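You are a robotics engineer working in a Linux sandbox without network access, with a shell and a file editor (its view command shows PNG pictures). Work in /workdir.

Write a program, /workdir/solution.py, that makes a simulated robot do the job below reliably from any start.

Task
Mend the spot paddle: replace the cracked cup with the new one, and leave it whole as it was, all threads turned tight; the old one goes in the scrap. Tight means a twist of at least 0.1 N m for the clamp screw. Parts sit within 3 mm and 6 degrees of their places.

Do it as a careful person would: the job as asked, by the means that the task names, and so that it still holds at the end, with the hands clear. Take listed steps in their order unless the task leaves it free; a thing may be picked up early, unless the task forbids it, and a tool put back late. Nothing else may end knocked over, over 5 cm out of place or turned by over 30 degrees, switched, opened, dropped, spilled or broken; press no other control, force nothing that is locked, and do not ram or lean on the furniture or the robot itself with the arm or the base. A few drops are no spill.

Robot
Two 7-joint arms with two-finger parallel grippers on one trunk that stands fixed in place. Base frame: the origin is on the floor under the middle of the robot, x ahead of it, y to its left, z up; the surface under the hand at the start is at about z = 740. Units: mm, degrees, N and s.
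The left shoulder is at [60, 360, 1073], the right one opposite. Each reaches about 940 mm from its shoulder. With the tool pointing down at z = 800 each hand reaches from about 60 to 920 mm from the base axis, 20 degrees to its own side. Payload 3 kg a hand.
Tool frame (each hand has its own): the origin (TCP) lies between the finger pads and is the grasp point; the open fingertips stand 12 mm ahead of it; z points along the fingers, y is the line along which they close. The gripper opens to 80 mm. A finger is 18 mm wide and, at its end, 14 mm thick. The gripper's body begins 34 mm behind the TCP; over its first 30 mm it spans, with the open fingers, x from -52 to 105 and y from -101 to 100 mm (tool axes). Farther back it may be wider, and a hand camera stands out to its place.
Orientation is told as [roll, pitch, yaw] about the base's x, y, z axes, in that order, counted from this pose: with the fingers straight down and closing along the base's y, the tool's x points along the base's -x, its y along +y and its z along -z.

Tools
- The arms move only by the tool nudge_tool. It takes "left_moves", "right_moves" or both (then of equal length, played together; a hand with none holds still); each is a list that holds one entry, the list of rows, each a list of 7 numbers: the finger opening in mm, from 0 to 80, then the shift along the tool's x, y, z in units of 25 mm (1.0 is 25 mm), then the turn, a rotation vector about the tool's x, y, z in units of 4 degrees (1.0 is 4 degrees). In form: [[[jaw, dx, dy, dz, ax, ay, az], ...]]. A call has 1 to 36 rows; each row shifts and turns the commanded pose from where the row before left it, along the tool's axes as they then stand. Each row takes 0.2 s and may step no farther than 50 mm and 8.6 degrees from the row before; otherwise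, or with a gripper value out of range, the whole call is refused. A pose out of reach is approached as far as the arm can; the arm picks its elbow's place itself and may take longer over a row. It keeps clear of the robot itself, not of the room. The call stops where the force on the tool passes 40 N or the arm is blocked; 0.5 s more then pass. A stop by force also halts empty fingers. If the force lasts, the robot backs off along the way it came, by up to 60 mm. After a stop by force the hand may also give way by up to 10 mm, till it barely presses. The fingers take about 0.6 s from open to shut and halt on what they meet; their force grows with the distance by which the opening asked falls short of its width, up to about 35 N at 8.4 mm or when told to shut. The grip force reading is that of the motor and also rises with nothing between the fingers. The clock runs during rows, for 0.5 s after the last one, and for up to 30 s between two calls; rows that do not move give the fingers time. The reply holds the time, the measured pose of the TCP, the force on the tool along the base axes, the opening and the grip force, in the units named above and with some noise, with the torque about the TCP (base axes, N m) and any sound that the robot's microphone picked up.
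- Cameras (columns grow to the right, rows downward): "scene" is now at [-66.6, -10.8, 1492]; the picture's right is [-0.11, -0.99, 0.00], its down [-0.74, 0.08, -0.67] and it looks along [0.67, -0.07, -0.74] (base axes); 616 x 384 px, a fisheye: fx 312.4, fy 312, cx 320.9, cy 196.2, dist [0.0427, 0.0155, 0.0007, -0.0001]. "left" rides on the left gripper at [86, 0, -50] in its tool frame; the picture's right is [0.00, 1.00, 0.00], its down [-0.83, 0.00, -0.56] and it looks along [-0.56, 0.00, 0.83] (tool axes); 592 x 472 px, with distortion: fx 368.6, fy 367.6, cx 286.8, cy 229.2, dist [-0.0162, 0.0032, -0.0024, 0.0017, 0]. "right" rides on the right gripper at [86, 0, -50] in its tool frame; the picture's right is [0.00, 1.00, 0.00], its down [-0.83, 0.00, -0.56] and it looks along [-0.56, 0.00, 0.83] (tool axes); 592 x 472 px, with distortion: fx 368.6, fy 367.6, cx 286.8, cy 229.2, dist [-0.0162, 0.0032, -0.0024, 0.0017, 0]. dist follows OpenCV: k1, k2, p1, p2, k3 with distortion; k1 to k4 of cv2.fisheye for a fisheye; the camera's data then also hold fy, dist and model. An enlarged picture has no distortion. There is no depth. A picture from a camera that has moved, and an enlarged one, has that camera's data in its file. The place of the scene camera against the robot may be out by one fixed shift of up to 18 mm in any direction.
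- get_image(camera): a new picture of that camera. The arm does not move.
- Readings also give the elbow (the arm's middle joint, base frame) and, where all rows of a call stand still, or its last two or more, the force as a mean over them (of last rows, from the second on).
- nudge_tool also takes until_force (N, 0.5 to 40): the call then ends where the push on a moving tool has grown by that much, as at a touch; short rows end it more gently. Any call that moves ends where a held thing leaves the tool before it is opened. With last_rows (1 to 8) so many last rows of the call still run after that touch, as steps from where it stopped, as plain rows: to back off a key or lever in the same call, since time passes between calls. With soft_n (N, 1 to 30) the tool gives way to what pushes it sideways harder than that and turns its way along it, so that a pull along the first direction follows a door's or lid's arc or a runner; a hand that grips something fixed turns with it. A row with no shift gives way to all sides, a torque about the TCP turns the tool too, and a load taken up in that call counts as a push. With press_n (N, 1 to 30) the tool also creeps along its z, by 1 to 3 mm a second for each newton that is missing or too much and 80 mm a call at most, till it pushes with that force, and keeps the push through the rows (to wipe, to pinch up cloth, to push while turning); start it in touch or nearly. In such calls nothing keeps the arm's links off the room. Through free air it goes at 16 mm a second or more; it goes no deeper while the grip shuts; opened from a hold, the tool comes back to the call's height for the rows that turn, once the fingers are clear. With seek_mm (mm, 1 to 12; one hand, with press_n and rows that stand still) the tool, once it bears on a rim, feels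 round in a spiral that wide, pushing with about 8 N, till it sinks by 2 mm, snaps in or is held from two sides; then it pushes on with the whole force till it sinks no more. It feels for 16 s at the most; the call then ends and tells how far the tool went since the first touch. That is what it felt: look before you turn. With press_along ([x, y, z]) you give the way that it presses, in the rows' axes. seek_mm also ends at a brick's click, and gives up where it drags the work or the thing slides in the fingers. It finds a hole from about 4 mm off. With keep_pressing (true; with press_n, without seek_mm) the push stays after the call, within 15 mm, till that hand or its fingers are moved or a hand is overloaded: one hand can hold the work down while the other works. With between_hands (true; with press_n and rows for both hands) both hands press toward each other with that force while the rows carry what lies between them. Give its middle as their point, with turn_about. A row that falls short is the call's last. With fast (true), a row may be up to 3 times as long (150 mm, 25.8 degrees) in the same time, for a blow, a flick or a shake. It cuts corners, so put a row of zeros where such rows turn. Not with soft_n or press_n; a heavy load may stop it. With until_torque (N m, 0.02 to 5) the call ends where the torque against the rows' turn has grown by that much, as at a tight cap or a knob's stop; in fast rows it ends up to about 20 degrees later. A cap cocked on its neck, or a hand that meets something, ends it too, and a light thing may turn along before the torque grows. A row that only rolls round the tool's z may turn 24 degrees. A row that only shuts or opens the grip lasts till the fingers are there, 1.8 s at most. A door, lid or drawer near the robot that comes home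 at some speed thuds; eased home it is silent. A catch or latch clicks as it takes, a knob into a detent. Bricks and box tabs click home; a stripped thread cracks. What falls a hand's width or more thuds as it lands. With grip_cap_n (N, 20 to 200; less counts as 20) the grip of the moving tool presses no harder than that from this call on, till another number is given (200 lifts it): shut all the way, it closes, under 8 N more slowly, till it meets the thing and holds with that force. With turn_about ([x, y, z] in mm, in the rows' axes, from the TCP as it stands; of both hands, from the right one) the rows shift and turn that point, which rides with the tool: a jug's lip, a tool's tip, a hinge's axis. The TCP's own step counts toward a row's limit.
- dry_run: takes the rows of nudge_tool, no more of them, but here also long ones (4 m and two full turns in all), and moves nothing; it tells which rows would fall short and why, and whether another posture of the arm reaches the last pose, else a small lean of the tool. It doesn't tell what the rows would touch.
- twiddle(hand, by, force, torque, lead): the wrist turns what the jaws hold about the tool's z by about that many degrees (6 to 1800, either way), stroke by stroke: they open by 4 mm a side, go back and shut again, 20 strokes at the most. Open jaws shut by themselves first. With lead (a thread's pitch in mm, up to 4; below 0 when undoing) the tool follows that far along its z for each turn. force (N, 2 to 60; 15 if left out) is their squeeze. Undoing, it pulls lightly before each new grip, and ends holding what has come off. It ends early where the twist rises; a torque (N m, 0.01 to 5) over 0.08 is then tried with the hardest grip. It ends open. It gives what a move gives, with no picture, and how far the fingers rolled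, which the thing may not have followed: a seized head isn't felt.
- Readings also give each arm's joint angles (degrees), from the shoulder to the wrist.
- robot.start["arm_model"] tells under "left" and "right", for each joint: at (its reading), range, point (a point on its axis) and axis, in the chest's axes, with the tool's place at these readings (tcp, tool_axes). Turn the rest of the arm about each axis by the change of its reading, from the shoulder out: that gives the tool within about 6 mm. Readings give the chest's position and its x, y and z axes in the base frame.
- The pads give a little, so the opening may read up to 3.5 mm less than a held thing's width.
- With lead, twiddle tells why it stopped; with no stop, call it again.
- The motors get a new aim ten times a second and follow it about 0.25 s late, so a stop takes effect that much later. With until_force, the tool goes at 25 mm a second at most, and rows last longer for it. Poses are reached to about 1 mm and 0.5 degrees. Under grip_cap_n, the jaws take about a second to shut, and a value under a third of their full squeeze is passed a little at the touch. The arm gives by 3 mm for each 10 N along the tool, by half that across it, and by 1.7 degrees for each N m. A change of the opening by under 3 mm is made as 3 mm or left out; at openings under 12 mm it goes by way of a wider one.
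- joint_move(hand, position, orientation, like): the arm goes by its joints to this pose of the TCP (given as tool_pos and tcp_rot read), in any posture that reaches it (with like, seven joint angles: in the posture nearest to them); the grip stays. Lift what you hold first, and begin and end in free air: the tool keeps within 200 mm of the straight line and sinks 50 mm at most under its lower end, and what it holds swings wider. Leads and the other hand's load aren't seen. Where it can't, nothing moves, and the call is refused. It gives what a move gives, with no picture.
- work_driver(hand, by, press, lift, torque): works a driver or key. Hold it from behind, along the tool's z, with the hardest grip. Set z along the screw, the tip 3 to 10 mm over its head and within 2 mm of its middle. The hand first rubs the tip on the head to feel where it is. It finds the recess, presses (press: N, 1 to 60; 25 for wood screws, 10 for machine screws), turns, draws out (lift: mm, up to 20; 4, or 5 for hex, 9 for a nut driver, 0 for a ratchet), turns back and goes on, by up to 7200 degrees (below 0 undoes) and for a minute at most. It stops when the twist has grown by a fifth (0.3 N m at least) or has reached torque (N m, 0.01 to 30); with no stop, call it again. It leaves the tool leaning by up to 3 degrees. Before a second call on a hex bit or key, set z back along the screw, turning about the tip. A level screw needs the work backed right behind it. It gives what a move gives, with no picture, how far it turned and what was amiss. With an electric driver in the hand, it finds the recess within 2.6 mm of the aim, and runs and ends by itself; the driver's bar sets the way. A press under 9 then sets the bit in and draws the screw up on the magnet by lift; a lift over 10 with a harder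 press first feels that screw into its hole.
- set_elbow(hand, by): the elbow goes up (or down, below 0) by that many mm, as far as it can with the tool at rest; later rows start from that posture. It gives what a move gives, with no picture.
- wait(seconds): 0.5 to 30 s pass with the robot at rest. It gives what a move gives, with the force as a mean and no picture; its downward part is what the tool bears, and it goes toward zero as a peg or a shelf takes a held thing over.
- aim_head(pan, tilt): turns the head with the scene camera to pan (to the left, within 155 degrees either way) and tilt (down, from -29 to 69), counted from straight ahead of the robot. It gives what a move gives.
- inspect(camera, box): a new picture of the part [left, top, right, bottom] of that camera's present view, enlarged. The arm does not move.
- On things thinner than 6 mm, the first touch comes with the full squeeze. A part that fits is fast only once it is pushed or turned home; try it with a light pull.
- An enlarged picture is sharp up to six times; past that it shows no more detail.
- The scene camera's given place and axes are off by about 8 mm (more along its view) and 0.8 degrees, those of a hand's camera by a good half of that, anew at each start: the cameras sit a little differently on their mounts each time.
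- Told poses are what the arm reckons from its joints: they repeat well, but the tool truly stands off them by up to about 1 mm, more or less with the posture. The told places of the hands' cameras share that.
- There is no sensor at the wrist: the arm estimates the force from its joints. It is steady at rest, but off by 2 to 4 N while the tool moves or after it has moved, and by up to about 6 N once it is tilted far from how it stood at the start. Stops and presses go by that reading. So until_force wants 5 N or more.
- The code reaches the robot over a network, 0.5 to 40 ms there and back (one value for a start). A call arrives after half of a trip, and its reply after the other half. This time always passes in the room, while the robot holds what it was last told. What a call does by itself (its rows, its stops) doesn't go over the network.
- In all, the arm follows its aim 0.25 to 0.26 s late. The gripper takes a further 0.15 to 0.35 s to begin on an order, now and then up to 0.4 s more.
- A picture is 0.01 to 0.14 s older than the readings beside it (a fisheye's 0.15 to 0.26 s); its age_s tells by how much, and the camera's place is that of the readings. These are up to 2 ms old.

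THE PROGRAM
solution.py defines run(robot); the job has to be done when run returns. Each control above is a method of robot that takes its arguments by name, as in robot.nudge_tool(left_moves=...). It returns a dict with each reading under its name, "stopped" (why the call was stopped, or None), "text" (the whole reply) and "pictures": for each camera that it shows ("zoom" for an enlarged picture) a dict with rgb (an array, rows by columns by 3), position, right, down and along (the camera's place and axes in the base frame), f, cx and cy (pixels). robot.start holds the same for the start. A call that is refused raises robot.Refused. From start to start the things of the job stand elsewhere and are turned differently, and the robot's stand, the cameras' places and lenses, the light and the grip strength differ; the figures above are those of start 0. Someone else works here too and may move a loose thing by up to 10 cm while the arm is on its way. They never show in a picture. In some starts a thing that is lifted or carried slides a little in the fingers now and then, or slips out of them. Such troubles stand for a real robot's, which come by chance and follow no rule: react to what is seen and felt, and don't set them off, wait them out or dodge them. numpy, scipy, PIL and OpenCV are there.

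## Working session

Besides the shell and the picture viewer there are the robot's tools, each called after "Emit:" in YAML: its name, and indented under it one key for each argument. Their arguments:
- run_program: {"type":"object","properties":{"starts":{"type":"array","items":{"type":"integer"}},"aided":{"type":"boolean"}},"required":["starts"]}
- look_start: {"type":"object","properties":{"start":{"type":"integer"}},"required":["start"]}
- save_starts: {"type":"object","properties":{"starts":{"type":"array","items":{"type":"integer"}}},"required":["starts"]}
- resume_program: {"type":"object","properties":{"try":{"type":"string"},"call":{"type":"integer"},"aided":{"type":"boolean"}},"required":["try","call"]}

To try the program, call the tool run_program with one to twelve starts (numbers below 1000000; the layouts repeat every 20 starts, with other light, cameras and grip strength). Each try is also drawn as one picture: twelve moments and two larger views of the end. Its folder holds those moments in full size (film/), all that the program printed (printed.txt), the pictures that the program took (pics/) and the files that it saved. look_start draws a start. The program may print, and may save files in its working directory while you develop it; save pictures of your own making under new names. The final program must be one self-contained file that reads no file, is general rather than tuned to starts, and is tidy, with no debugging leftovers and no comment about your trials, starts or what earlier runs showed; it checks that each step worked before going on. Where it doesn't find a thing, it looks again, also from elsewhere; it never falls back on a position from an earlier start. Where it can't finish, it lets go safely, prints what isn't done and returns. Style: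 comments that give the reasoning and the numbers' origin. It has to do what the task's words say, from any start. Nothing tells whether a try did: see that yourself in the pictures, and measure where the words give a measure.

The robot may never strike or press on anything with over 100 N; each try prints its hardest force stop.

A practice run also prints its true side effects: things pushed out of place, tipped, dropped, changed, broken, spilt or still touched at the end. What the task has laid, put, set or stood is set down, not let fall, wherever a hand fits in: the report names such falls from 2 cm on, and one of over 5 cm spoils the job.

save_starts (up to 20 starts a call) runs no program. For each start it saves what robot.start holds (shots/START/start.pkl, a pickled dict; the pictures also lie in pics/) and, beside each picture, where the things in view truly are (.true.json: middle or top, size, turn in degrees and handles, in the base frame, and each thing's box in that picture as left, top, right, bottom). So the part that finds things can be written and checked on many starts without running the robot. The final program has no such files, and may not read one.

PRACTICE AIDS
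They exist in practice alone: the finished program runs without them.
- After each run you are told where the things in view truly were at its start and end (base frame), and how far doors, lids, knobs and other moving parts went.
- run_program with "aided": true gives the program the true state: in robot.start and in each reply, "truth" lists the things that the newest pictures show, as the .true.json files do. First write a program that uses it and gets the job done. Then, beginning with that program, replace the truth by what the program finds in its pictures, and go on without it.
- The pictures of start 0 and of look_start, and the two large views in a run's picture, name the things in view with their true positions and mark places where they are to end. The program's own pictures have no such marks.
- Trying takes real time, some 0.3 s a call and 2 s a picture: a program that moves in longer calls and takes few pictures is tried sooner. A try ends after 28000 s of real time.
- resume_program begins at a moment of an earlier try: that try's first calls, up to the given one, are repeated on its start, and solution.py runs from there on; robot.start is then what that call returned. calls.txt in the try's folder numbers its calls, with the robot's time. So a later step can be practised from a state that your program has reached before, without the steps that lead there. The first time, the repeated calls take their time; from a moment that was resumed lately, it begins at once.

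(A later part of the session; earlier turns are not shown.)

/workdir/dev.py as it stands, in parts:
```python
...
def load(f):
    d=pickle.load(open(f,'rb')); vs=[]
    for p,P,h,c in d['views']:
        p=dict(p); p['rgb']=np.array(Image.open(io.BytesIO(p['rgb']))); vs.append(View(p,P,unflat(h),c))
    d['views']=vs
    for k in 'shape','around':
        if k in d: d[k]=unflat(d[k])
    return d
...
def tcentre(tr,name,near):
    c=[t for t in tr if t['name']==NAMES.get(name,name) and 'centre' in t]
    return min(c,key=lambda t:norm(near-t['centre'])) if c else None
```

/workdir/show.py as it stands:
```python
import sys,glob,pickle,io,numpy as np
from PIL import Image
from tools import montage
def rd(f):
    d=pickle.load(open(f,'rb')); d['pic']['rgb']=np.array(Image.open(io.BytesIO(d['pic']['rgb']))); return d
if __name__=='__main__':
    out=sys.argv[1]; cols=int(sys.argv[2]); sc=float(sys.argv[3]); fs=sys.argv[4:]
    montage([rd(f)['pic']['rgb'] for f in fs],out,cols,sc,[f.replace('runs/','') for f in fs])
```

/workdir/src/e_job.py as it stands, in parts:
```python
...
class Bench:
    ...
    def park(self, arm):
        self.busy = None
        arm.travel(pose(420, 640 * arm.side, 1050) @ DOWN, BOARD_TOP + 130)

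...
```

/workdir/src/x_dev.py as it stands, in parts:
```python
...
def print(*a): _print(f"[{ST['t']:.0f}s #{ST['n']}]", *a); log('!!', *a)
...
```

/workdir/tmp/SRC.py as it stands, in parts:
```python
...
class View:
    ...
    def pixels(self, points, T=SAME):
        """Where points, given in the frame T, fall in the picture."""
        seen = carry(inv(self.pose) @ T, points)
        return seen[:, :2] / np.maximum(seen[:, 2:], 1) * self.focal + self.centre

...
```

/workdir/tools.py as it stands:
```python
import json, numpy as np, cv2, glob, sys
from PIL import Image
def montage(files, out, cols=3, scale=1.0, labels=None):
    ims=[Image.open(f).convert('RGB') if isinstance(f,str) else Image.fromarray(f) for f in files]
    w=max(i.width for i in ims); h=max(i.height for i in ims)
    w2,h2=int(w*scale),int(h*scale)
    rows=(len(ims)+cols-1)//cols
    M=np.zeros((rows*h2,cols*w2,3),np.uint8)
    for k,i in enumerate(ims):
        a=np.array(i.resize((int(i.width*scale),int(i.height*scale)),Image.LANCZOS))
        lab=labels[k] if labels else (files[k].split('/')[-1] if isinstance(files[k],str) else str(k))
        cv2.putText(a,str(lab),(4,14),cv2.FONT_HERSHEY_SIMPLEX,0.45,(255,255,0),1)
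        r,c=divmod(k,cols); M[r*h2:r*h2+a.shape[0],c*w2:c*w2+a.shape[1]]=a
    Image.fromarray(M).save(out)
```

Emit:
run_program:
  starts: [223,225,226,238,224,222,230,227]
  aided: true

```text
start 223: the program ran to its end; ended at 228 s after 134 calls; force stops 0; side effects: none; picture: runs/043_start223/film.png
truly, at the start (base frame, mm): new cup middle [523.0, 139.0, 765.0], turned -83.0 degrees; screw cover middle [405.0, 0.0, 813.0], turned -90.0 degrees; cracked cup middle [364.0, 0.0, 783.0], turned -90.0 degrees; scrap top [525.0, -140.0, 752.0], turned -90.0 degrees; red scrap tray middle [525.0, -140.0, 760.0], turned -90.0 degrees; spot paddle leaflet middle [745.0, -25.0, 873.0], turned -85.0 degrees; cross screwdriver middle [385.0, -258.0, 763.0], turned 0.0 degrees; grey sorting bin middle [900.0, -395.0, 767.0], turned -90.0 degrees; spot paddle board middle [435.0, 0.0, 756.0], turned -90.0 degrees; paddle carrier middle [377.0, 0.0, 780.0], turned -90.0 degrees
truly, at the end (base frame, mm): new cup middle [523.0, 139.0, 765.0], turned -83.0 degrees; clamp bar middle [405.0, 0.0, 801.0], turned -90.0 degrees; screw cover middle [313.0, 190.0, 762.0], turned -90.0 degrees; cracked cup middle [364.0, 0.0, 783.0], turned -90.0 degrees; scrap top [525.0, -140.0, 752.0], turned -90.0 degrees; sponge middle [590.0, 770.0, 820.0]; disinfectant spray middle [580.0, 917.0, 917.0], turned 0.0 degrees
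truly, parts that move: disinfectant spray trigger turns from 0 (shut) to 22 (open) degrees: -0 at the start, -0 to -0 on the way, -0 at the end
cpu 12

start 225: the program ran to its end; ended at 384 s after 261 calls; force stops 0; side effects: none; picture: runs/043_start225/film.png
truly, at the start (base frame, mm): new cup middle [485.0, 229.0, 765.0], turned -173.0 degrees; rubber pad strip middle [405.0, -50.0, 794.0], turned -90.0 degrees; clamp bar middle [405.0, -50.0, 801.0], turned -90.0 degrees; screw cover middle [405.0, -50.0, 813.0], turned -90.0 degrees; cracked cup middle [364.0, -50.0, 783.0], turned -90.0 degrees; scrap top [525.0, -190.0, 752.0], turned -90.0 degrees; red scrap tray middle [525.0, -190.0, 760.0], turned -90.0 degrees; spot paddle leaflet middle [726.0, 7.0, 873.0], turned -92.0 degrees; cross screwdriver middle [385.0, -308.0, 763.0], turned 0.0 degrees; paddle carrier middle [377.0, -50.0, 780.0], turned -90.0 degrees; spot paddle board middle [435.0, -50.0, 756.0], turned -90.0 degrees
truly, at the end (base frame, mm): new cup middle [485.0, 229.0, 765.0], turned -173.0 degrees; clamp bar middle [405.0, -50.0, 801.0], turned -90.0 degrees; screw cover middle [314.0, 141.0, 762.0], turned -90.0 degrees; cracked cup middle [364.0, -50.0, 783.0], turned -90.0 degrees; scrap top [525.0, -192.0, 752.0], turned -89.0 degrees; sponge middle [590.0, 720.0, 820.0]; disinfectant spray middle [580.0, 867.0, 917.0], turned 0.0 degrees; cross screwdriver middle [380.0, -305.0, 763.0], turned -1.0 degrees
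[112s #65] Trying again: the screwdriver slipped out of the fingers.
[184s #118] Trying again: the screwdriver slipped out of the fingers.
cpu 21

start 226: the program ran to its end; ended at 213 s after 134 calls; force stops 0; side effects: none; picture: runs/043_start226/film.png
truly, at the start (base frame, mm): new cup middle [597.0, 69.0, 765.0], turned -128.0 degrees; rubber pad strip middle [455.0, -50.0, 794.0], turned -90.0 degrees; clamp bar middle [455.0, -50.0, 801.0], turned -90.0 degrees; screw cover middle [455.0, -50.0, 813.0], turned -90.0 degrees; cracked cup middle [414.0, -50.0, 783.0], turned -90.0 degrees; scrap top [575.0, -190.0, 752.0], turned -90.0 degrees; cross screwdriver middle [435.0, -308.0, 763.0], turned 0.0 degrees; red scrap tray middle [575.0, -190.0, 760.0], turned -90.0 degrees; paddle carrier middle [427.0, -50.0, 780.0], turned -90.0 degrees; spot paddle board middle [485.0, -50.0, 756.0], turned -90.0 degrees; spot paddle leaflet middle [797.0, -92.0, 873.0], turned -86.0 degrees
truly, at the end (base frame, mm): new cup middle [597.0, 69.0, 765.0], turned -128.0 degrees; clamp bar middle [455.0, -50.0, 801.0], turned -90.0 degrees; screw cover middle [364.0, 140.0, 762.0], turned -90.0 degrees; cracked cup middle [414.0, -50.0, 783.0], turned -90.0 degrees; scrap top [575.0, -190.0, 752.0], turned -90.0 degrees; sponge middle [640.0, 720.0, 820.0]; disinfectant spray middle [630.0, 867.0, 917.0], turned 0.0 degrees; cross screwdriver middle [438.0, -306.0, 763.0], turned -1.0 degrees
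truly, parts that move: disinfectant spray trigger turns from 0 (shut) to 22 (open) degrees: -0 at the start, -0 to -0 on the way, -0 at the end
cpu 12

start 238: the program ran to its end; ended at 283 s after 161 calls; force stops 0; side effects: none; picture: runs/043_start238/film.png
truly, at the start (base frame, mm): new cup middle [535.0, 109.0, 765.0], turned 159.0 degrees; clamp bar middle [405.0, 50.0, 801.0], turned -90.0 degrees; screw cover middle [405.0, 50.0, 813.0], turned -90.0 degrees; cracked cup middle [364.0, 50.0, 783.0], turned -90.0 degrees; scrap top [525.0, -90.0, 752.0], turned -90.0 degrees; spot paddle leaflet middle [728.0, 102.0, 873.0], turned -92.0 degrees; red scrap tray middle [525.0, -90.0, 760.0], turned -90.0 degrees; spot paddle board middle [435.0, 50.0, 756.0], turned -90.0 degrees; paddle carrier middle [377.0, 50.0, 780.0], turned -90.0 degrees; grey sorting bin middle [900.0, -345.0, 767.0], turned -90.0 degrees; cross screwdriver middle [385.0, -208.0, 763.0], turned 0.0 degrees
truly, at the end (base frame, mm): new cup middle [535.0, 109.0, 765.0], turned 159.0 degrees; clamp bar middle [405.0, 50.0, 801.0], turned -90.0 degrees; screw cover middle [313.0, 240.0, 762.0], turned -90.0 degrees; cracked cup middle [364.0, 50.0, 783.0], turned -90.0 degrees; scrap top [525.0, -90.0, 752.0], turned -90.0 degrees; sponge middle [590.0, 820.0, 820.0]
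truly, parts that move: disinfectant spray trigger turns from 0 (shut) to 22 (open) degrees: -0 at the start, -0 to -0 on the way, -0 at the end
cpu 20

start 224: the program ran to its end; ended at 260 s after 170 calls; force stops 0; side effects: none; picture: runs/043_start224/film.png
truly, at the start (base frame, mm): new cup middle [669.0, 193.0, 765.0], turned -109.0 degrees; rubber pad strip middle [505.0, -100.0, 794.0], turned -90.0 degrees; clamp bar middle [505.0, -100.0, 801.0], turned -90.0 degrees; screw cover middle [505.0, -100.0, 813.0], turned -90.0 degrees; cracked cup middle [464.0, -100.0, 783.0], turned -90.0 degrees; scrap top [625.0, -240.0, 752.0], turned -90.0 degrees; cross screwdriver middle [485.0, -358.0, 763.0], turned 0.0 degrees; spot paddle board middle [535.0, -100.0, 756.0], turned -90.0 degrees; spot paddle leaflet middle [861.0, -134.0, 873.0], turned -95.0 degrees; red scrap tray middle [625.0, -240.0, 760.0], turned -90.0 degrees; paddle carrier middle [477.0, -100.0, 780.0], turned -90.0 degrees; yellow sorting bin middle [1000.0, 295.0, 767.0], turned -90.0 degrees
truly, at the end (base frame, mm): new cup middle [669.0, 193.0, 765.0], turned -108.0 degrees; clamp bar middle [505.0, -100.0, 801.0], turned -90.0 degrees; screw cover middle [412.0, 90.0, 762.0], turned -90.0 degrees; cracked cup middle [465.0, -100.0, 783.0], turned -90.0 degrees; scrap top [625.0, -240.0, 752.0], turned -90.0 degrees; disinfectant spray trigger middle [680.0, 780.0, 979.0], turned to -0.0 degrees (shut 0.0, open 22.0); sponge middle [690.0, 670.0, 820.0]; disinfectant spray middle [680.0, 817.0, 917.0], turned 0.0 degrees; cross screwdriver middle [487.0, -356.0, 763.0], turned -1.0 degrees
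truly, parts that move: disinfectant spray trigger turns from 0 (shut) to 22 (open) degrees: -0 at the start, -0 to -0 on the way, -0 at the end
cpu 16

start 222: the program ran to its end; ended at 211 s after 135 calls; force stops 0; side effects: none; picture: runs/043_start222/film.png
truly, at the start (base frame, mm): new cup middle [695.0, 250.0, 765.0], turned -90.0 degrees; rubber pad strip middle [555.0, 50.0, 794.0], turned -90.0 degrees; clamp bar middle [555.0, 50.0, 801.0], turned -90.0 degrees; screw cover middle [555.0, 50.0, 813.0], turned -90.0 degrees; cracked cup middle [514.0, 50.0, 783.0], turned -90.0 degrees; scrap top [675.0, -90.0, 752.0], turned -90.0 degrees; cross screwdriver middle [535.0, -208.0, 763.0], turned 0.0 degrees; red scrap tray middle [675.0, -90.0, 760.0], turned -90.0 degrees; paddle carrier middle [527.0, 50.0, 780.0], turned -90.0 degrees; spot paddle board middle [585.0, 50.0, 756.0], turned -90.0 degrees; spot paddle leaflet middle [881.0, 18.0, 873.0], turned -87.0 degrees
truly, at the end (base frame, mm): new cup middle [695.0, 250.0, 765.0], turned -90.0 degrees; clamp bar middle [554.0, 51.0, 801.0], turned -90.0 degrees; screw cover middle [463.0, 241.0, 762.0], turned -90.0 degrees; cracked cup middle [514.0, 51.0, 783.0], turned -90.0 degrees; scrap top [675.0, -90.0, 752.0], turned -90.0 degrees; sponge middle [740.0, 820.0, 820.0]
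cpu 13

start 230: the program ran to its end; ended at 220 s after 144 calls; force stops 0; side effects: none; picture: runs/043_start230/film.png
truly, at the start (base frame, mm): new cup middle [563.0, 223.0, 765.0], turned 171.0 degrees; clamp bar middle [405.0, -50.0, 801.0], turned -90.0 degrees; screw cover middle [405.0, -50.0, 813.0], turned -90.0 degrees; cracked cup middle [364.0, -50.0, 783.0], turned -90.0 degrees; scrap top [525.0, -190.0, 752.0], turned -90.0 degrees; red scrap tray middle [525.0, -190.0, 760.0], turned -90.0 degrees; cross screwdriver middle [385.0, -308.0, 763.0], turned 0.0 degrees; spot paddle leaflet middle [756.0, -105.0, 873.0], turned -82.0 degrees; paddle carrier middle [377.0, -50.0, 780.0], turned -90.0 degrees; spot paddle board middle [435.0, -50.0, 756.0], turned -90.0 degrees
truly, at the end (base frame, mm): new cup middle [563.0, 223.0, 765.0], turned 171.0 degrees; clamp bar middle [405.0, -50.0, 801.0], turned -90.0 degrees; screw cover middle [312.0, 140.0, 762.0], turned -90.0 degrees; cracked cup middle [364.0, -50.0, 783.0], turned -90.0 degrees; scrap top [525.0, -190.0, 752.0], turned -90.0 degrees; sponge middle [590.0, 720.0, 820.0]; disinfectant spray middle [580.0, 867.0, 917.0], turned 0.0 degrees; cross screwdriver middle [378.0, -306.0, 763.0], turned -1.0 degrees
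truly, parts that move: disinfectant spray trigger turns from 0 (shut) to 22 (open) degrees: -0 at the start, -0 to -0 on the way, -0 at the end
cpu 12

start 227: the program ran to its end; ended at 205 s after 132 calls; force stops 0; side effects: none; picture: runs/043_start227/film.png
truly, at the start (base frame, mm): new cup middle [591.0, 112.0, 765.0], turned 88.0 degrees; clamp bar middle [455.0, 0.0, 801.0], turned -90.0 degrees; screw cover middle [455.0, 0.0, 813.0], turned -90.0 degrees; cracked cup middle [414.0, 0.0, 783.0], turned -90.0 degrees; scrap top [575.0, -140.0, 752.0], turned -90.0 degrees; cross screwdriver middle [435.0, -258.0, 763.0], turned 0.0 degrees; red scrap tray middle [575.0, -140.0, 760.0], turned -90.0 degrees; paddle carrier middle [427.0, 0.0, 780.0], turned -90.0 degrees; spot paddle board middle [485.0, 0.0, 756.0], turned -90.0 degrees; spot paddle leaflet middle [824.0, -36.0, 873.0], turned -87.0 degrees
truly, at the end (base frame, mm): new cup middle [591.0, 112.0, 765.0], turned 88.0 degrees; clamp bar middle [455.0, 0.0, 801.0], turned -90.0 degrees; screw cover middle [364.0, 190.0, 762.0], turned -90.0 degrees; cracked cup middle [415.0, 0.0, 783.0], turned -90.0 degrees; scrap top [575.0, -140.0, 752.0], turned -90.0 degrees; sponge middle [640.0, 770.0, 820.0]; disinfectant spray middle [630.0, 917.0, 917.0], turned 0.0 degrees
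truly, parts that move: disinfectant spray trigger turns from 0 (shut) to 22 (open) degrees: -0 at the start, -0 to -0 on the way, -0 at the end
cpu 12
```

```bash
cd /workdir && sed -i 's/pose(420, 640 \* arm.side/pose(420, 620 * arm.side/' src/e_job.py && for s in 222 223 224 225 226 227 230 238; do echo == $s $(grep -o "grip [0-9.]*" runs/043_start$s/log.txt | tail -1); grep -E "^(STRAIN|> drive|> gauge|!!)" runs/043_start$s/log.txt | awk '/^STRAIN/{printf "%s%s", ($2==12?" ":"/"), $3; last=$4 $5; next} /gauge/{printf " G"; next} {printf " %s\n%s", last, $0; last=""} END{print " " last}' | cut -c1-230; done
```

```text
== 222
 
> drive right left screw 1 G 0.03 0.15 0.51/0.54/0.4/0.56 [-132.0,-90.0]
> drive right right screw 1 G 0.19 0.46/0.41/0.36/0.44 [-132.0,-120.0]
== 223
 
> drive left left screw 1 G 0.09 0.33/0.4/0.44/0.23 [-116.0,-90.0]
> drive left right screw 1 G 0.15 0.42/0.28/0.2/0.33 [-116.0,-116.0]
== 224
 
> drive right left screw 1 G 0.07 0.02 -0.01 -0.15 0.03 -0.08 0.2 0.17 0.47/0.35/0.27/0.57 [-124.0,-90.0]
> drive right right screw 1 G 0.03 0.03 0.03 0.08 -0.03 0.0 0.24 0.3/0.28/0.3/0.31 [-124.0,-112.0]
== 225
 
> drive left left screw 1 G 
!! Trying again: the screwdriver slipped out of the fingers. 
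!! Trying again: the screwdriver slipped out of the fingers. 
> drive left left screw 1 G 0.17 0.3/0.4/0.35/0.28 [-120.0,-90.0]
> drive left right screw 1 G 0.26/0.15/0.23/0.2 0.53/0.37/0.47/0.34 [-120.0,-123.0]
== 226
 
> drive left left screw 1 G -0.09 0.44/0.43/0.36/0.3 [-116.0,-90.0]
> drive left right screw 1 G 0.04 0.21 0.47/0.46/0.5/0.46 [-116.0,-128.0]
== 227
 
> drive right left screw 1 G 0.14 0.31/0.43/0.42/0.35 [-118.0,-90.0]
> drive right right screw 1 G 0.05 0.29/0.36/0.48/0.23 [-118.0,-117.0]
== 230
 
> drive left left screw 1 G 0.27/0.17/0.33/0.2 0.51/0.36/0.35/0.43 [-122.0,-90.0]
> drive left right screw 1 G 0.28/0.15/0.22/0.12 0.37/0.4/0.27/0.35 [-122.0,-123.0]
== 238
 
> drive left left screw 1 G 0.22 0.31/0.27/0.34/0.3 [-112.0,-90.0]
> drive left right screw 1 G 0.15 0.31/0.32/0.23/0.28 [-112.0,-112.0]
```

```bash
cd /workdir && grep -v "^  " runs/043_start225/log.txt | grep -v STRAIN | sed -n '14,70p' | cut -c1-175; echo; grep -v "^  " runs/043_start238/log.txt | grep -v STRAIN | sed -n '3,12p;30,50p' | cut -c1-175
```

```text
FIT v9 screw cover True 0.98 0.96 at [313.9 140.9 756.   -0.    0.   -0.1] moved [ 0.5  0.4  0.1 -0.   0.  -0.1] ERR [-0.1 -0.1 -0. ] yaw -0.1 tilt 0/0
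> use_driver 1
FIT v10 screwdriver True 0.74 0.82 at [ 313.4 -307.2  764.7    0.     2.3   -0.4] moved [-0.5 -0.7 -0.1  0.1  0.  -1.3] ERR [-3.1  0.4 -1. ] yaw 89.6 tilt 2/0
> pick left screwdriver [  2.   0.   0.   0. 180.   0.]
> stand_up left
> drive left left screw 1
> gauge left -4.843387578377104
!! Trying again: the screwdriver slipped out of the fingers.
> bring left screwdriver board [-122.2 -257.7   16.9    0.     2.3   -0.4]
> find left screwdriver
SEEK v11 screwdriver (array([ 496.6,  -67.6,  764.6,   -5. ,   -0.9, -150.4]), [0.87, 0.91], 'ERR [ 4.  -0.3  1.1] yaw -87.5 tilt 4/137') 1.3
FIT v12 screwdriver True 0.73 0.79 at [ 496.6  -68.4  765.4   -4.7   -0.8 -150.7] moved [ 227.2  -74.2 -147.    -7.   -93.2    6.7] ERR [ 3.9 -0.9  1.6] yaw -87.7 tilt 3/137
FIT v13 screwdriver True 0.72 0.96 at [ 493.9  -68.6  765.8   -4.4   -1.1 -150.4] moved [ 2.5 -1.2  0.2  0.   0.1  0.3] ERR [ 1.3 -1.4  1.7] yaw -87.4 tilt 3/137
> pick left screwdriver [  2.   0.   0.   0. 180.   0.]
> put left board [-122.2 -257.7   16.9    0.     2.3   -0.4]
> lay_down left
HELD v14 screwdriver 0.71 [-0.2  0.3  0.4  0.1  1.   0.2] ERR [2.2 3.5 3.7] yaw -87.6 tilt 10/135 tip [-169.9    0.2   -3. ] grasp [ 2.1 -0.4 -0.8]
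FIT v15 screwdriver True 0.68 0.79 at [ 314.2 -307.4  765.1    0.     2.5   -0.3] moved [ 0.8 -0.2  0.4 -0.   0.2  0.1] ERR [-1.3  3.3  4.2] yaw -87.3 tilt 2/137
FIT v16 screwdriver True 0.77 0.85 at [ 315.2 -307.4  765.4    0.     2.6   -0.2] moved [ 0.9 -0.1  0.3 -0.   0.1  0. ] ERR [-0.3  3.3  4.3] yaw -87.2 tilt 3/137
> pick left screwdriver [  2.   0.   0.   0. 180.   0.]
!! Trying again: the screwdriver slipped out of the fingers.
> bring left screwdriver board [-122.2 -257.7   16.9    0.     2.3   -0.4]
> find left screwdriver
SEEK v17 screwdriver (array([ 315.7, -274.7,  762.5,    6.7,    2.5,   -7.5]), [0.79, 0.89], 'ERR [-1.4  0.5 -4.1] yaw 89.3 tilt 7/0') 1.2
FIT v18 screwdriver True 0.76 0.90 at [ 315.6 -274.3  764.7    6.9    3.1   -7.6] moved [  1.8  33.1 -37.    7.1   0.6  -6.9] ERR [-1.5  0.9 -2.5] yaw 89.2 tilt 8/0
FIT v19 screwdriver True 0.78 0.88 at [ 316.8 -274.4  764.5    0.2    3.4   -7.4] moved [ 1.2  0.  -0.2  0.  -0.1  0. ] ERR [-0.3  0.8 -2.6] yaw 89.6 tilt 3/0
> pick left screwdriver [  2.   0.   0.   0. 180.   0.]
> put left board [-122.2 -257.7   16.9    0.     2.3   -0.4]
> lay_down left
HELD v20 screwdriver 0.86 [-0.2 -0.4  0.2 -0.2  0.9 -0. ] ERR [-0.7  0.7 -1.2] yaw 89.7 tilt 10/8 tip [-170.3    0.4   -3.7] grasp [ 1.7  0.4 -0.6]
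FIT v21 screwdriver True 0.71 0.75 at [ 313.9 -306.7  764.8    0.     2.3   -0.5] moved [ 0.5  0.5  0.   0.  -0.  -0.1] ERR [-3.6  0.7 -0.9] yaw 89.5 tilt 2/0
FIT v22 screwdriver True 0.72 0.75 at [ 313.9 -306.8  764.7    0.     2.2   -0.5] moved [-0.  -0.1 -0.1  0.  -0.   0. ] ERR [-3.6  0.7 -0.9] yaw 89.5 tilt 2/0
> pick left screwdriver [  2.   0.   0.   0. 180.   0.]
> stand_up left
> drive left left screw 1
> gauge left -4.843387578377104
HELD v23 screwdriver 0.82 [-5.5 -0.1 -5.3 -0.1  2.5  0. ] ERR [-3.7  1.3  1.7] yaw -86.6 tilt 88/85 tip [ -2.1  -0.2 175.4] grasp [5.4 0.1 3.5]
FIT v24 carrier True 0.97 0.83 at [404.9 -49.3 747.9  -0.    0.1   0.2] moved [-0.7  0.3 -0.1 -0.1  0.1  0.2] ERR [-0.   0.6 -0.5] yaw 0.2 tilt 0/0
HELD v25 screwdriver 0.87 [-0.  -0.   0.  -0.  -0.1 -0. ] ERR [-3.2  1.2  1.4] yaw -82.9 tilt 90/87 tip [ -1.8  -0.2 175.9] grasp [5.4 0.1 4.1]
FIT v26 carrier True 0.95 0.86 at [405.3 -49.3 747.9  -0.1   0.    0. ] moved [ 0.4  0.   0.1 -0.  -0.  -0.2] ERR [ 0.3  0.7 -0.5] yaw 0.0 tilt 0/0
> drive left right screw 1
> gauge left -4.847066008658743
HELD v27 screwdriver 0.82 [-0.2  0.  -0.4  0.   0.2  0. ] ERR [-3.1  0.9  0.9] yaw -79.9 tilt 90/87 tip [ -2.4  -0.2 176.3] grasp [5.5 0.1 4.5]
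FIT v28 carrier True 0.98 0.81 at [405.1 -49.2 747.9   0.    0.1   0.2] moved [-0.3  0.1 -0.   0.1  0.   0.1] ERR [ 0.1  0.7 -0.5] yaw 0.2 tilt 0/0
HELD v29 screwdriver 0.79 [-0.1 -0.  -0.   0.  -0.2 -0. ] ERR [-3.9  1.4  1.5] yaw -85.9 tilt 90/87 tip [ -1.7  -0.1 175.7] grasp [5.7 0.1 3.8]
FIT v30 carrier True 0.96 0.86 at [405.2 -49.2 748.   -0.1   0.    0. ] moved [ 0.1 -0.   0.  -0.1 -0.  -0.1] ERR [ 0.2  0.8 -0.5] yaw 0.0 tilt 0/0
> bring left screwdriver board [-122.2 -257.7   16.9    0.     2.3   -0.4]
> put left board [-122.2 -257.7   16.9    0.     2.3   -0.4]
> lay_down left
HELD v31 screwdriver 0.83 [-0.1 -0.  -0.   0.1  0.2  0. ] ERR [-3.9  0.8 -1.2] yaw -89.2 tilt 65/63 tip [ -2.1   0.1 175.7] grasp [5.8 0.1 3.8]
FIT v32 screwdriver True 0.72 0.83 at [ 309.9 -303.1  764.4    0.     2.2   -1. ] moved [-3.5  4.  -0.5  0.  -0.1 -0.6] ERR [-1.6  0.7 -1.2] yaw -90.0 tilt 2/0

SEEK v1 scrap tray (array([526.8, -92.4, 747.6,  -0.1,  -0.2, 179.1]), [0.8, 0.97], 'ERR [ 1.8 -2.5 -0. ] yaw -0.9 tilt 0/0') 1.2
FIT v2 scrap tray True 0.81 0.97 at [527.1 -92.  748.   -0.   -0.  179.2]  ERR [ 2.1 -2.   0.3] yaw -0.8 tilt 0/0
SEEK v3 new cup (array([ 520.4,   69.8,  771.7,    0.3,    0. , -110.8]), [0.87, 1.0], 'ERR [ 0.  -0.9  1. ] yaw 0.2 tilt 0/0') 0.9
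FIT v4 new cup True 0.87 1.00 at [ 521.3   69.9  770.7   -0.     0.  -110.7]  ERR [ 0.8 -0.7 -0.1] yaw 0.3 tilt 0/0
SEEK v5 screwdriver (array([ 317.7, -215.4,  753.9,    0.4,   -1.7,    1.8]), [0.69, 0.98], 'ERR [ 1.2 -5.3 -7.2] yaw -88.2 tilt 2/0') 0.4
FIT v6 screwdriver True 0.71 0.92 at [ 314.1 -208.5  764.7   -0.     2.3    0.9]  ERR [-2.4  0.6 -1. ] yaw -89.1 tilt 2/0
> bring left screw cover board [-122.  190.    8.    0.    0.    0.]
FIT v7 carrier True 0.88 0.87 at [404.7  49.5 748.2  -0.   -0.1   0. ] moved [-0.1  0.1  0.1 -0.  -0.1  0. ] ERR [-0.3 -0.5 -0.3] yaw 0.0 tilt 0/0
> pick left screw cover [  0.    0.   14.  127.3 127.3   0. ]
> put left board [-122.  190.    8.    0.    0.    0.]
FIT v18 carrier True 0.95 0.87 at [405.   49.8 748.    0.    0.    0. ] moved [ 0.1  0.3 -0.   0.  -0.  -0.1] ERR [-0.  -0.2 -0.4] yaw 0.0 tilt 0/0
> bring left screwdriver board [-120.2 -257.8   16.9    0.     2.3   -0.2]
> put left board [-120.2 -257.8   16.9    0.     2.3   -0.2]
> lay_down left
HELD v19 screwdriver 0.81 [-0.2 -0.1 -0.3 -0.1  0.1 -0. ] ERR [-4.8 -0.3 -1.9] yaw -89.3 tilt 65/62 tip [ -1.4   0.1 172.2] grasp [10.  -0.1  0.6]
FIT v20 screwdriver True 0.77 0.83 at [ 313.4 -204.2  764.5    0.     2.2   -1.5] moved [-1.4  4.2 -0.3  0.  -0.1 -1.3] ERR [-4.1  0.  -1.1] yaw 89.5 tilt 2/0
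```

```bash
cd /workdir && grep -B14 -m2 "slipped out" runs/043_start225/log.txt | cut -c1-190 | grep -v "^FIT"
```

```text
  54 97.8 l [504.9, -205.8, 864.7] [-0.2, 25.1, 179.5] F[4.3, 3.6, -1.4] T-0.45 [] gap 32.1 j7 -83.6  
  55 99.1 l [491.2, -206.7, 878.0] [0.0, 21.6, 179.8] F[2.0, -1.1, 0.3] T-0.21 [] gap 32.1 j7 -86.2  
  56 100.4 l [476.7, -207.7, 889.7] [0.5, 18.4, -179.9] F[1.3, 0.2, 0.9] T0.06 [] gap 31.9 j7 -87.9  
  57 101.7 l [461.9, -207.6, 899.6] [0.1, 15.6, -179.8] F[1.9, -0.5, -1.7] T-0.14 [] gap 31.9 j7 -89.3  
  58 103.0 l [446.1, -207.2, 908.2] [0.3, 12.7, -179.9] F[0.8, -0.1, -0.2] T-0.04 [] gap 31.9 j7 -90.3  
  59 104.3 l [429.6, -207.2, 915.3] [0.3, 9.3, -179.8] F[1.5, 0.5, -1.9] T-0.13 [] gap 31.9 j7 -91.5  
  60 105.5 l [412.0, -207.5, 920.4] [0.2, 6.7, -180.0] F[-0.6, 0.3, -1.8] T-0.19 [] gap 31.9 j7 -92.1  
  61 106.6 l [394.3, -206.9, 923.7] [0.4, 3.2, -179.9] F[1.1, -1.5, -0.5] T-0.13 [] gap 31.9 j7 -92.8  
  62 107.7 l [376.9, -206.9, 925.0] [0.2, 0.3, 179.8] F[1.2, 1.7, -1.6] T-0.01 [] gap 31.9 j7 -93.3  
  63 108.4 l [382.2, -206.8, 924.8] [0.3, -0.2, 179.8] F[-2.5, 0.4, -0.9] T-0.02 [] gap 31.9 j7 -94.2  
> drive left left screw 1
> gauge left -4.843387578377104
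  64 110.4 l [385.1, -188.5, 990.8] [0.2, -0.1, -159.4] F[-1.1, 1.9, 0.9] T-0.18 [] gap 0.0 j7 -78.1 row 7 (left hand): the held thing left the tool; the commanded pose is 
  65 111.9 l [385.2, -188.7, 990.8] [0.2, -0.1, -159.4] F[-0.9, 2.0, 0.9] T-0.19 [] gap 0.0 j7 -78.2  
!! Trying again: the screwdriver slipped out of the fingers.
--
  106 171.0 l [317.1, -307.0, 810.1] [-0.1, 2.2, -0.4] F[-0.4, 1.6, 0.8] T-0.15 [] gap 49.7 j7 79.6  
  108 172.4 l [318.0, -308.0, 809.8] [-0.1, 2.2, -0.4] F[-0.2, 1.3, 1.9] T-0.21 [] gap 49.7 j7 79.5  
> pick left screwdriver [  2.   0.   0.   0. 180.   0.]
  110 174.0 l [318.3, -307.6, 781.1] [-0.1, 2.8, -0.5] F[-0.7, 0.8, 0.9] T-0.11 [] gap 49.7 j7 79.1  
  111 176.5 l [317.7, -307.7, 767.8] [-0.1, 2.8, -0.5] F[-2.0, 0.8, 0.5] T-0.21 [] gap 49.7 j7 79.2  
  112 177.4 l [317.8, -307.5, 765.4] [-0.1, 2.8, -0.5] F[-1.0, 0.9, 0.3] T-0.18 [] gap 49.7 j7 79.2  
  113 179.0 l [317.8, -307.6, 765.5] [-0.1, 2.8, -0.5] F[-1.1, 1.3, 0.5] T-0.18 [] gap 32.7 j7 79.2  
  114 180.0 l [317.6, -307.8, 775.0] [-0.1, 2.9, -0.5] F[-0.1, 0.9, -0.2] T-0.29 [] gap 32.7 j7 79.1  
  115 180.9 l [317.7, -307.6, 783.4] [-0.1, 2.9, -0.5] F[-1.4, 2.9, -0.9] T-0.2 [] gap 32.7 j7 79.0  
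  116 181.8 l [317.5, -307.2, 792.6] [0.0, 2.9, -0.5] F[-1.2, 0.8, -2.0] T-0.21 [] gap 32.7 j7 78.9  
  117 182.9 l [317.8, -307.5, 802.0] [-0.1, 2.8, -0.5] F[0.8, -1.0, -1.2] T-0.19 [] gap 17.0 j7 78.9 row 2 (left hand): the held thing left the tool; the commanded pose is 
  118 184.5 l [317.8, -307.4, 801.8] [-0.1, 2.8, -0.5] F[0.7, -0.9, -1.3] T-0.18 [] gap 0.0 j7 78.9  
!! Trying again: the screwdriver slipped out of the fingers.
```

```bash
cd /workdir && cat dev.py ov.py; for s in 183 184 185 186; do echo == $s; grep -v "^  " runs/034_start$s/log.txt | grep -A40 -E "STAGED" | grep -E "STAGED|SEEK|!!|FIT.*False|find" | tail -12 | cut -c1-190; done
```

```text
import sys,glob,pickle,io,os,time,numpy as np,types,cv2
from PIL import Image
from tools import montage
from show import rd
np.set_printoptions(suppress=True,linewidth=200,precision=2)
def build(files):
    src=''.join(open('/workdir/src/'+f).read() for f in files); open('/workdir/tmp/SRC.py','w').write(src); m=types.ModuleType('S'); sys.modules['S']=m; exec(compile(src,'/workdir/tmp/SRC.py','exec'),m.__dict__); return m
S=build([f for f in sorted(os.listdir('/workdir/src'),key=lambda f:f.replace('b_parts','b_z')) if f[0] in 'abcde' and f.endswith('.py')]); globals().update({k:v for k,v in S.__dict__.items() if not k.startswith('__')})
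def pic(run,label):
    f=glob.glob(f'{run}/???_{label}.pkl'); return rd(sorted(f)[-1]) if f else None
RUNS=['runs/023_start100']+sorted(glob.glob('runs/024_*'))
def tcp(d):
    h=d['cam']; T=np.eye(4); T[:3,:3]=Rotation.from_euler('xyz',d['read'][h+'_tcp_rot'],degrees=True).as_matrix(); T[:3,3]=d['read'][h+'_tool_pos']; return T@DOWN
def told(p):
    T=np.eye(4); T[:3,:3]=Rotation.from_matrix(np.c_[p['right'],p['down'],p['along']]).as_matrix(); T[:3,3]=p['position']; return T
def truth(d,name):
    OFF={'spot paddle board':(0,0,8),'paddle carrier':(28,0,0),'screw cover':(0,0,0),'clamp bar':(0,0,0),'rubber pad strip':(0,0,0),'new cup':(40.5,0,23),'cracked cup':(40.5,0,23),'red scrap tray':(0,0,0)}
    t=[t for t in d['truth'] if t['name']==name]
    if not t: return None
    t=t[0]; return pose(*t['centre'][:2],t['foot_top_z'][0],t['yaw']+90)@pose(*OFF[name])
def mkview(d,mount=None,cast=(0,0,0)):
    T=tcp(d); gap=d['read'][d['cam']+'_finger_gap']; v=View(d['pic'],told(d['pic']) if mount is None else T@mount,hand(gap).at(T),cast); v.tool=T; v.gap=gap; return v
def draw(view,items,around=None,k=1,reach=2):
    im=cv2.resize(np.clip(view.rgb,0,255).astype('uint8'),None,fx=k,fy=k,interpolation=cv2.INTER_CUBIC)
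    for shape,T in items:
        e=view.shown(shape,T,around or Shape()).edges
        if not len(e): continue
        uv=view.pixels(e[:,:3],T); f,ac,w=view.match(e,T,reach); ok=(norm(f-uv,axis=1)<1.2)&(w>.1)
        for u,o in zip(uv,ok): cv2.circle(im,tuple(np.round((u*k+(k-1)/2)*16).astype(int)),18,(0,255,0) if o else (255,0,0),-1,cv2.LINE_AA,4)
    return im
OLD,NEW,STRIP,BAR=cup(YELLOW),cup(BLUE),slat(5,BLACK),slat(9,STEEL)
def assembly(names):
    return CARRIER+union(s.at(T) for n,s,T in (('old',OLD,pose(z=41)),('new',NEW,pose(z=41)),('strip',STRIP,pose(z=44)),('bar',BAR,pose(z=49)),('s1',SCREW,pose(0,36,58)),('s2',SCREW,pose(0,-36,58)),('cover',COVER,pose(z=59))) if n in names)
def unflat(f): return Shape(*f)
def load(f):
    d=pickle.load(open(f,'rb')); vs=[]
    for p,P,h,c in d['views']:
        p=dict(p); p['rgb']=np.array(Image.open(io.BytesIO(p['rgb']))); vs.append(View(p,P,unflat(h),c))
    d['views']=vs
    for k in 'shape','around':
        if k in d: d[k]=unflat(d[k])
    return d
NAMES={'carrier': 'paddle carrier', 'scrap tray': 'red scrap tray', 'pad strip': 'rubber pad strip', 'left screw': 'clamp screw', 'right screw': 'clamp screw'}
SHAPES={'screw cover':COVER,'clamp bar':BAR,'pad strip':STRIP,'cracked cup':OLD,'new cup':NEW,'left screw':SCREW,'right screw':SCREW,'scrap tray':TRAY}
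def tcentre(tr,name,near):
    c=[t for t in tr if t['name']==NAMES.get(name,name) and 'centre' in t]
    return min(c,key=lambda t:norm(near-t['centre'])) if c else None
import sys,glob,numpy as np
from PIL import Image
from tools import montage
# ov.py run cols scale n n n   (or run:n)
run=sys.argv[1]; fs=[]
for a in sys.argv[4:]:
    r,n=(a.split(':') if ':' in a else (run,a)); fs.append(glob.glob(f'runs/{r.replace("_","_start")}/v{int(n):03d}_*.jpg')[0])
montage([np.array(Image.open(f)) for f in fs],'tmp/m.png',int(sys.argv[2]),float(sys.argv[3]),[f[5:].replace('start','') for f in fs])
== 183
SEEK v25 clamp bar (array([676.3, 156.5, 762.1, -61.6,  90.4,  46.1]), [0.7, 0.96], 'ERR [281.9 101.5 -30.1] yaw 69.8 tilt 105/55') 2.4
FIT v26 clamp bar False 0.50 0.97 at [677.6 154.8 763.4 -61.9  90.3  47.6] moved [292.6  58.6 -62.5 -61.6  90.3  47.4] ERR [283.2  99.9 -28.7] yaw 70.8 tilt 105/55
SEEK v27 clamp bar (array([359.6,  58.9, 765. ,  69.1, -53.5,  71.7]), [0.55, 0.99], 'ERR [-35.9  -4.5 -25.3] yaw -83.3 tilt 80/55') 2.3
FIT v28 clamp bar False 0.37 0.92 at [361.   56.7 766.7  69.  -54.   71. ] moved [-24.6 -37.9 -60.   68.8 -54.3  70.8] ERR [-34.6  -6.7 -23.6] yaw -84.0 tilt 81/55
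SEEK v29 clamp bar (array([377.8, -58.4, 760.5,  72.2, -69.4,  67.4]), [0.38, 1.0], 'ERR [ -18.2 -121.9  -30.7] yaw -87.4 tilt 92/55') 2.3
FIT v30 clamp bar False 0.49 0.84 at [377.1 -60.9 757.4  69.4 -68.4  70.3] moved [  -9.1 -155.6  -69.3   69.2  -68.7   70.1] ERR [ -18.8 -124.4  -33.6] yaw -87.1 tilt 89/55
SEEK v31 clamp bar (array([416.3, 327.9, 772.1,  52.6,   2.6,  -2.4]), [0.26, 0.84], 'ERR [ 20.4 265.3 -16.2] yaw -3.2 tilt 53/55') 2.3
FIT v32 clamp bar False 0.55 0.35 at [404.5  -1.4 790.3  -2.3  -0.4   0. ] moved [ 18.6 -96.3 -36.3  -2.2  -0.5  -0.3] ERR [  8.5 -60.3   3.8] yaw 2.0 tilt 2/55
SEEK v33 clamp bar (array([395.2, -62.9, 762.4,  68.9,  60.4, -64.4]), [0.5, 1.0], 'ERR [  -0.7 -126.4  -28.3] yaw -86.5 tilt 85/55') 2.2
FIT v34 clamp bar False 0.47 0.83 at [394.9 -61.2 760.7  72.4  62.3 -62.2] moved [   8.7 -156.   -66.    72.7   62.1  -62.3] ERR [  -1.1 -124.7  -30.3] yaw -87.2 tilt 89/55
SEEK v35 clamp bar None 0.3
!! Giving up: the clamp bar was not found. Not done: take the clamp bar off; take the pad strip off; scrap the cracked cup; fit the new cup; fit the pad strip; fit the clamp bar; do up the l
== 184
STAGED drop at row 2 of 15
!! Trying again: the screw cover slipped out of the fingers.
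> find left screw cover
SEEK v7 screw cover (array([465.2, -26.8, 775.8, -33.5,   4.3,   2.1]), [0.81, 1.0], 'ERR [-0.5 -0.5 -0.3] yaw -0.2 tilt 34/33') 1.6
STAGED drop at row 1 of 14
!! Trying again: the clamp bar slipped out of the fingers.
> find left clamp bar
SEEK v24 clamp bar (array([485.3, -46.3, 759.9,  57.4,  64.6, -66.9]), [0.44, 1.0], 'ERR [ -7.1 -12.7 -28.3] yaw -73.3 tilt 80/50') 2.3
!! Giving up: the clamp bar lies so that it cannot be grasped. Not done: take the clamp bar off; take the pad strip off; scrap the cracked cup; fit the new cup; fit the pad strip; fit the cl
== 185
STAGED drop at row 6 of 14
!! Trying again: the clamp bar slipped out of the fingers.
> find left clamp bar
SEEK v19 clamp bar (array([389.6,   8.2, 757.3,  -9.6,  15.3,  86.5]), [0.48, 1.0], 'ERR [ 16.  -98.6   1.6] yaw 86.7 tilt 16/9') 2.3
FIT v20 clamp bar False 0.51 1.00 at [390.2   6.3 749.3 -12.6  13.8  89.2] moved [  19.5 -133.8  -59.8  -12.4   13.6   89.3] ERR [  16.2 -100.4   -6.4] yaw 89.8 tilt 17/9
SEEK v21 clamp bar (array([368.1,  24.5, 766.4,  50.7, -50.1,  78.7]), [0.51, 1.0], 'ERR [ -5.9 -87.6   8.3] yaw 89.6 tilt 65/9') 2.1
FIT v22 clamp bar False 0.32 0.98 at [371.5  16.3 768.9  50.3 -50.3  77.7] moved [   0.8 -123.8  -40.2   50.4  -50.5   77.6] ERR [ -2.6 -95.8  10.8] yaw 88.6 tilt 65/9
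SEEK v23 clamp bar (array([647.4,  88.3, 742.2,  -0.1,  -2. ,  -1.7]), [0.56, 1.0], 'ERR [273.2 -19.7 -13.3] yaw -1.7 tilt 2/9') 2.3
!! Giving up: the clamp bar lies so that it cannot be grasped. Not done: take the clamp bar off; take the pad strip off; scrap the cracked cup; fit the new cup; fit the pad strip; fit the cl
== 186
STAGED drop at row 4 of 14
!! Trying again: the pad strip slipped out of the fingers.
> find left pad strip
SEEK v22 pad strip (array([469.5,  73.2, 752.3,   5.2,  -0.3,   0.1]), [0.98, 0.75], 'ERR [ 0.5  0.  -0.2] yaw 0.1 tilt 5/5') 2.1
FIT v23 pad strip False 0.67 1.00 at [455.7 -49.5 787.1  -0.    1.9  -0. ] moved [ -18.1 -166.5  -35.1    0.1    1.9   -0. ] ERR [ -13.2 -122.5   34.6] yaw -0.0 tilt 2/5
SEEK v24 pad strip (array([469.9,  73.2, 752.4,   5.2,  -1.1,   0.1]), [0.97, 1.0], 'ERR [ 0.9 -0.  -0.2] yaw 0.2 tilt 5/5') 2.1
STAGED drop at row 5 of 12
!! Trying again: the clamp bar slipped out of the fingers.
> find left clamp bar
SEEK v48 clamp bar None 2.3
!! Giving up: the clamp bar lies so that it cannot be grasped. Not done: fit the clamp bar; do up the left screw; do up the right screw; press the cover on.
```

```bash
cd /workdir && cat > t18.py <<'E'
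from dev import *
ims=[];labs=[]
for r,n in (('183',0),('184',24),('185',19),('186',48),('188',0),('189',0),('191',0)):
    fs=sorted(glob.glob(f'runs/034_start{r}/d*seek*.pkl'))
    name='cover' if r=='191' else 'bar'
    fs=[f for f in fs if name in f and int(os.path.basename(f)[1:4])>=n]
    d=load(fs[0]); t=tcentre(d['truth'],d['name'],d['point']); print(fs[0],t)
    for v in d['views']:
        c=v.pixels(np.array([t['centre']],float))[0].astype(int).clip([110,110],[482,362])
        ims.append(np.clip(v.rgb,0,255).astype('uint8')[c[1]-110:c[1]+110,c[0]-110:c[0]+110]); labs.append(r)
montage(ims,'tmp/m.png',6,1.0,labs)
E
python t18.py | cut -c1-260
```

```text
runs/034_start183/d019_seekclampbar.pkl {'name': 'clamp bar', 'centre': [396.0, 59.0, 791.0], 'size': [100.0, 22.0, 9.0], 'yaw': -92.0, 'tilt': 55, 'foot_top_z': [748.0, 835.0]}
runs/034_start184/d024_seekclampbar.pkl {'name': 'clamp bar', 'centre': [493.0, -38.0, 789.0], 'size': [100.0, 22.0, 9.0], 'yaw': -99.0, 'tilt': 50, 'foot_top_z': [748.0, 830.0]}
runs/034_start185/d019_seekclampbar.pkl {'name': 'clamp bar', 'centre': [374.0, 108.0, 760.0], 'size': [100.0, 22.0, 9.0], 'yaw': -90.0, 'tilt': 9, 'foot_top_z': [748.0, 772.0]}
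runs/034_start186/d048_seekclampbar.pkl {'name': 'clamp bar', 'centre': [430.0, 47.0, 758.0], 'size': [100.0, 22.0, 9.0], 'yaw': -108.0, 'tilt': 6, 'foot_top_z': [748.0, 767.0]}
runs/034_start188/d019_seekclampbar.pkl {'name': 'clamp bar', 'centre': [499.0, -42.0, 793.0], 'size': [100.0, 22.0, 9.0], 'yaw': -91.0, 'tilt': 58, 'foot_top_z': [748.0, 837.0]}
runs/034_start189/d019_seekclampbar.pkl {'name': 'clamp bar', 'centre': [437.0, 82.0, 780.0], 'size': [100.0, 22.0, 9.0], 'yaw': -83.0, 'tilt': 34, 'foot_top_z': [748.0, 812.0]}
runs/034_start191/d006_seekscrewcover.pkl {'name': 'screw cover', 'centre': [247.0, 140.0, 751.0], 'size': [100.0, 22.0, 12.0], 'yaw': -90.0, 'tilt': 90, 'foot_top_z': [740.0, 762.0]}
```

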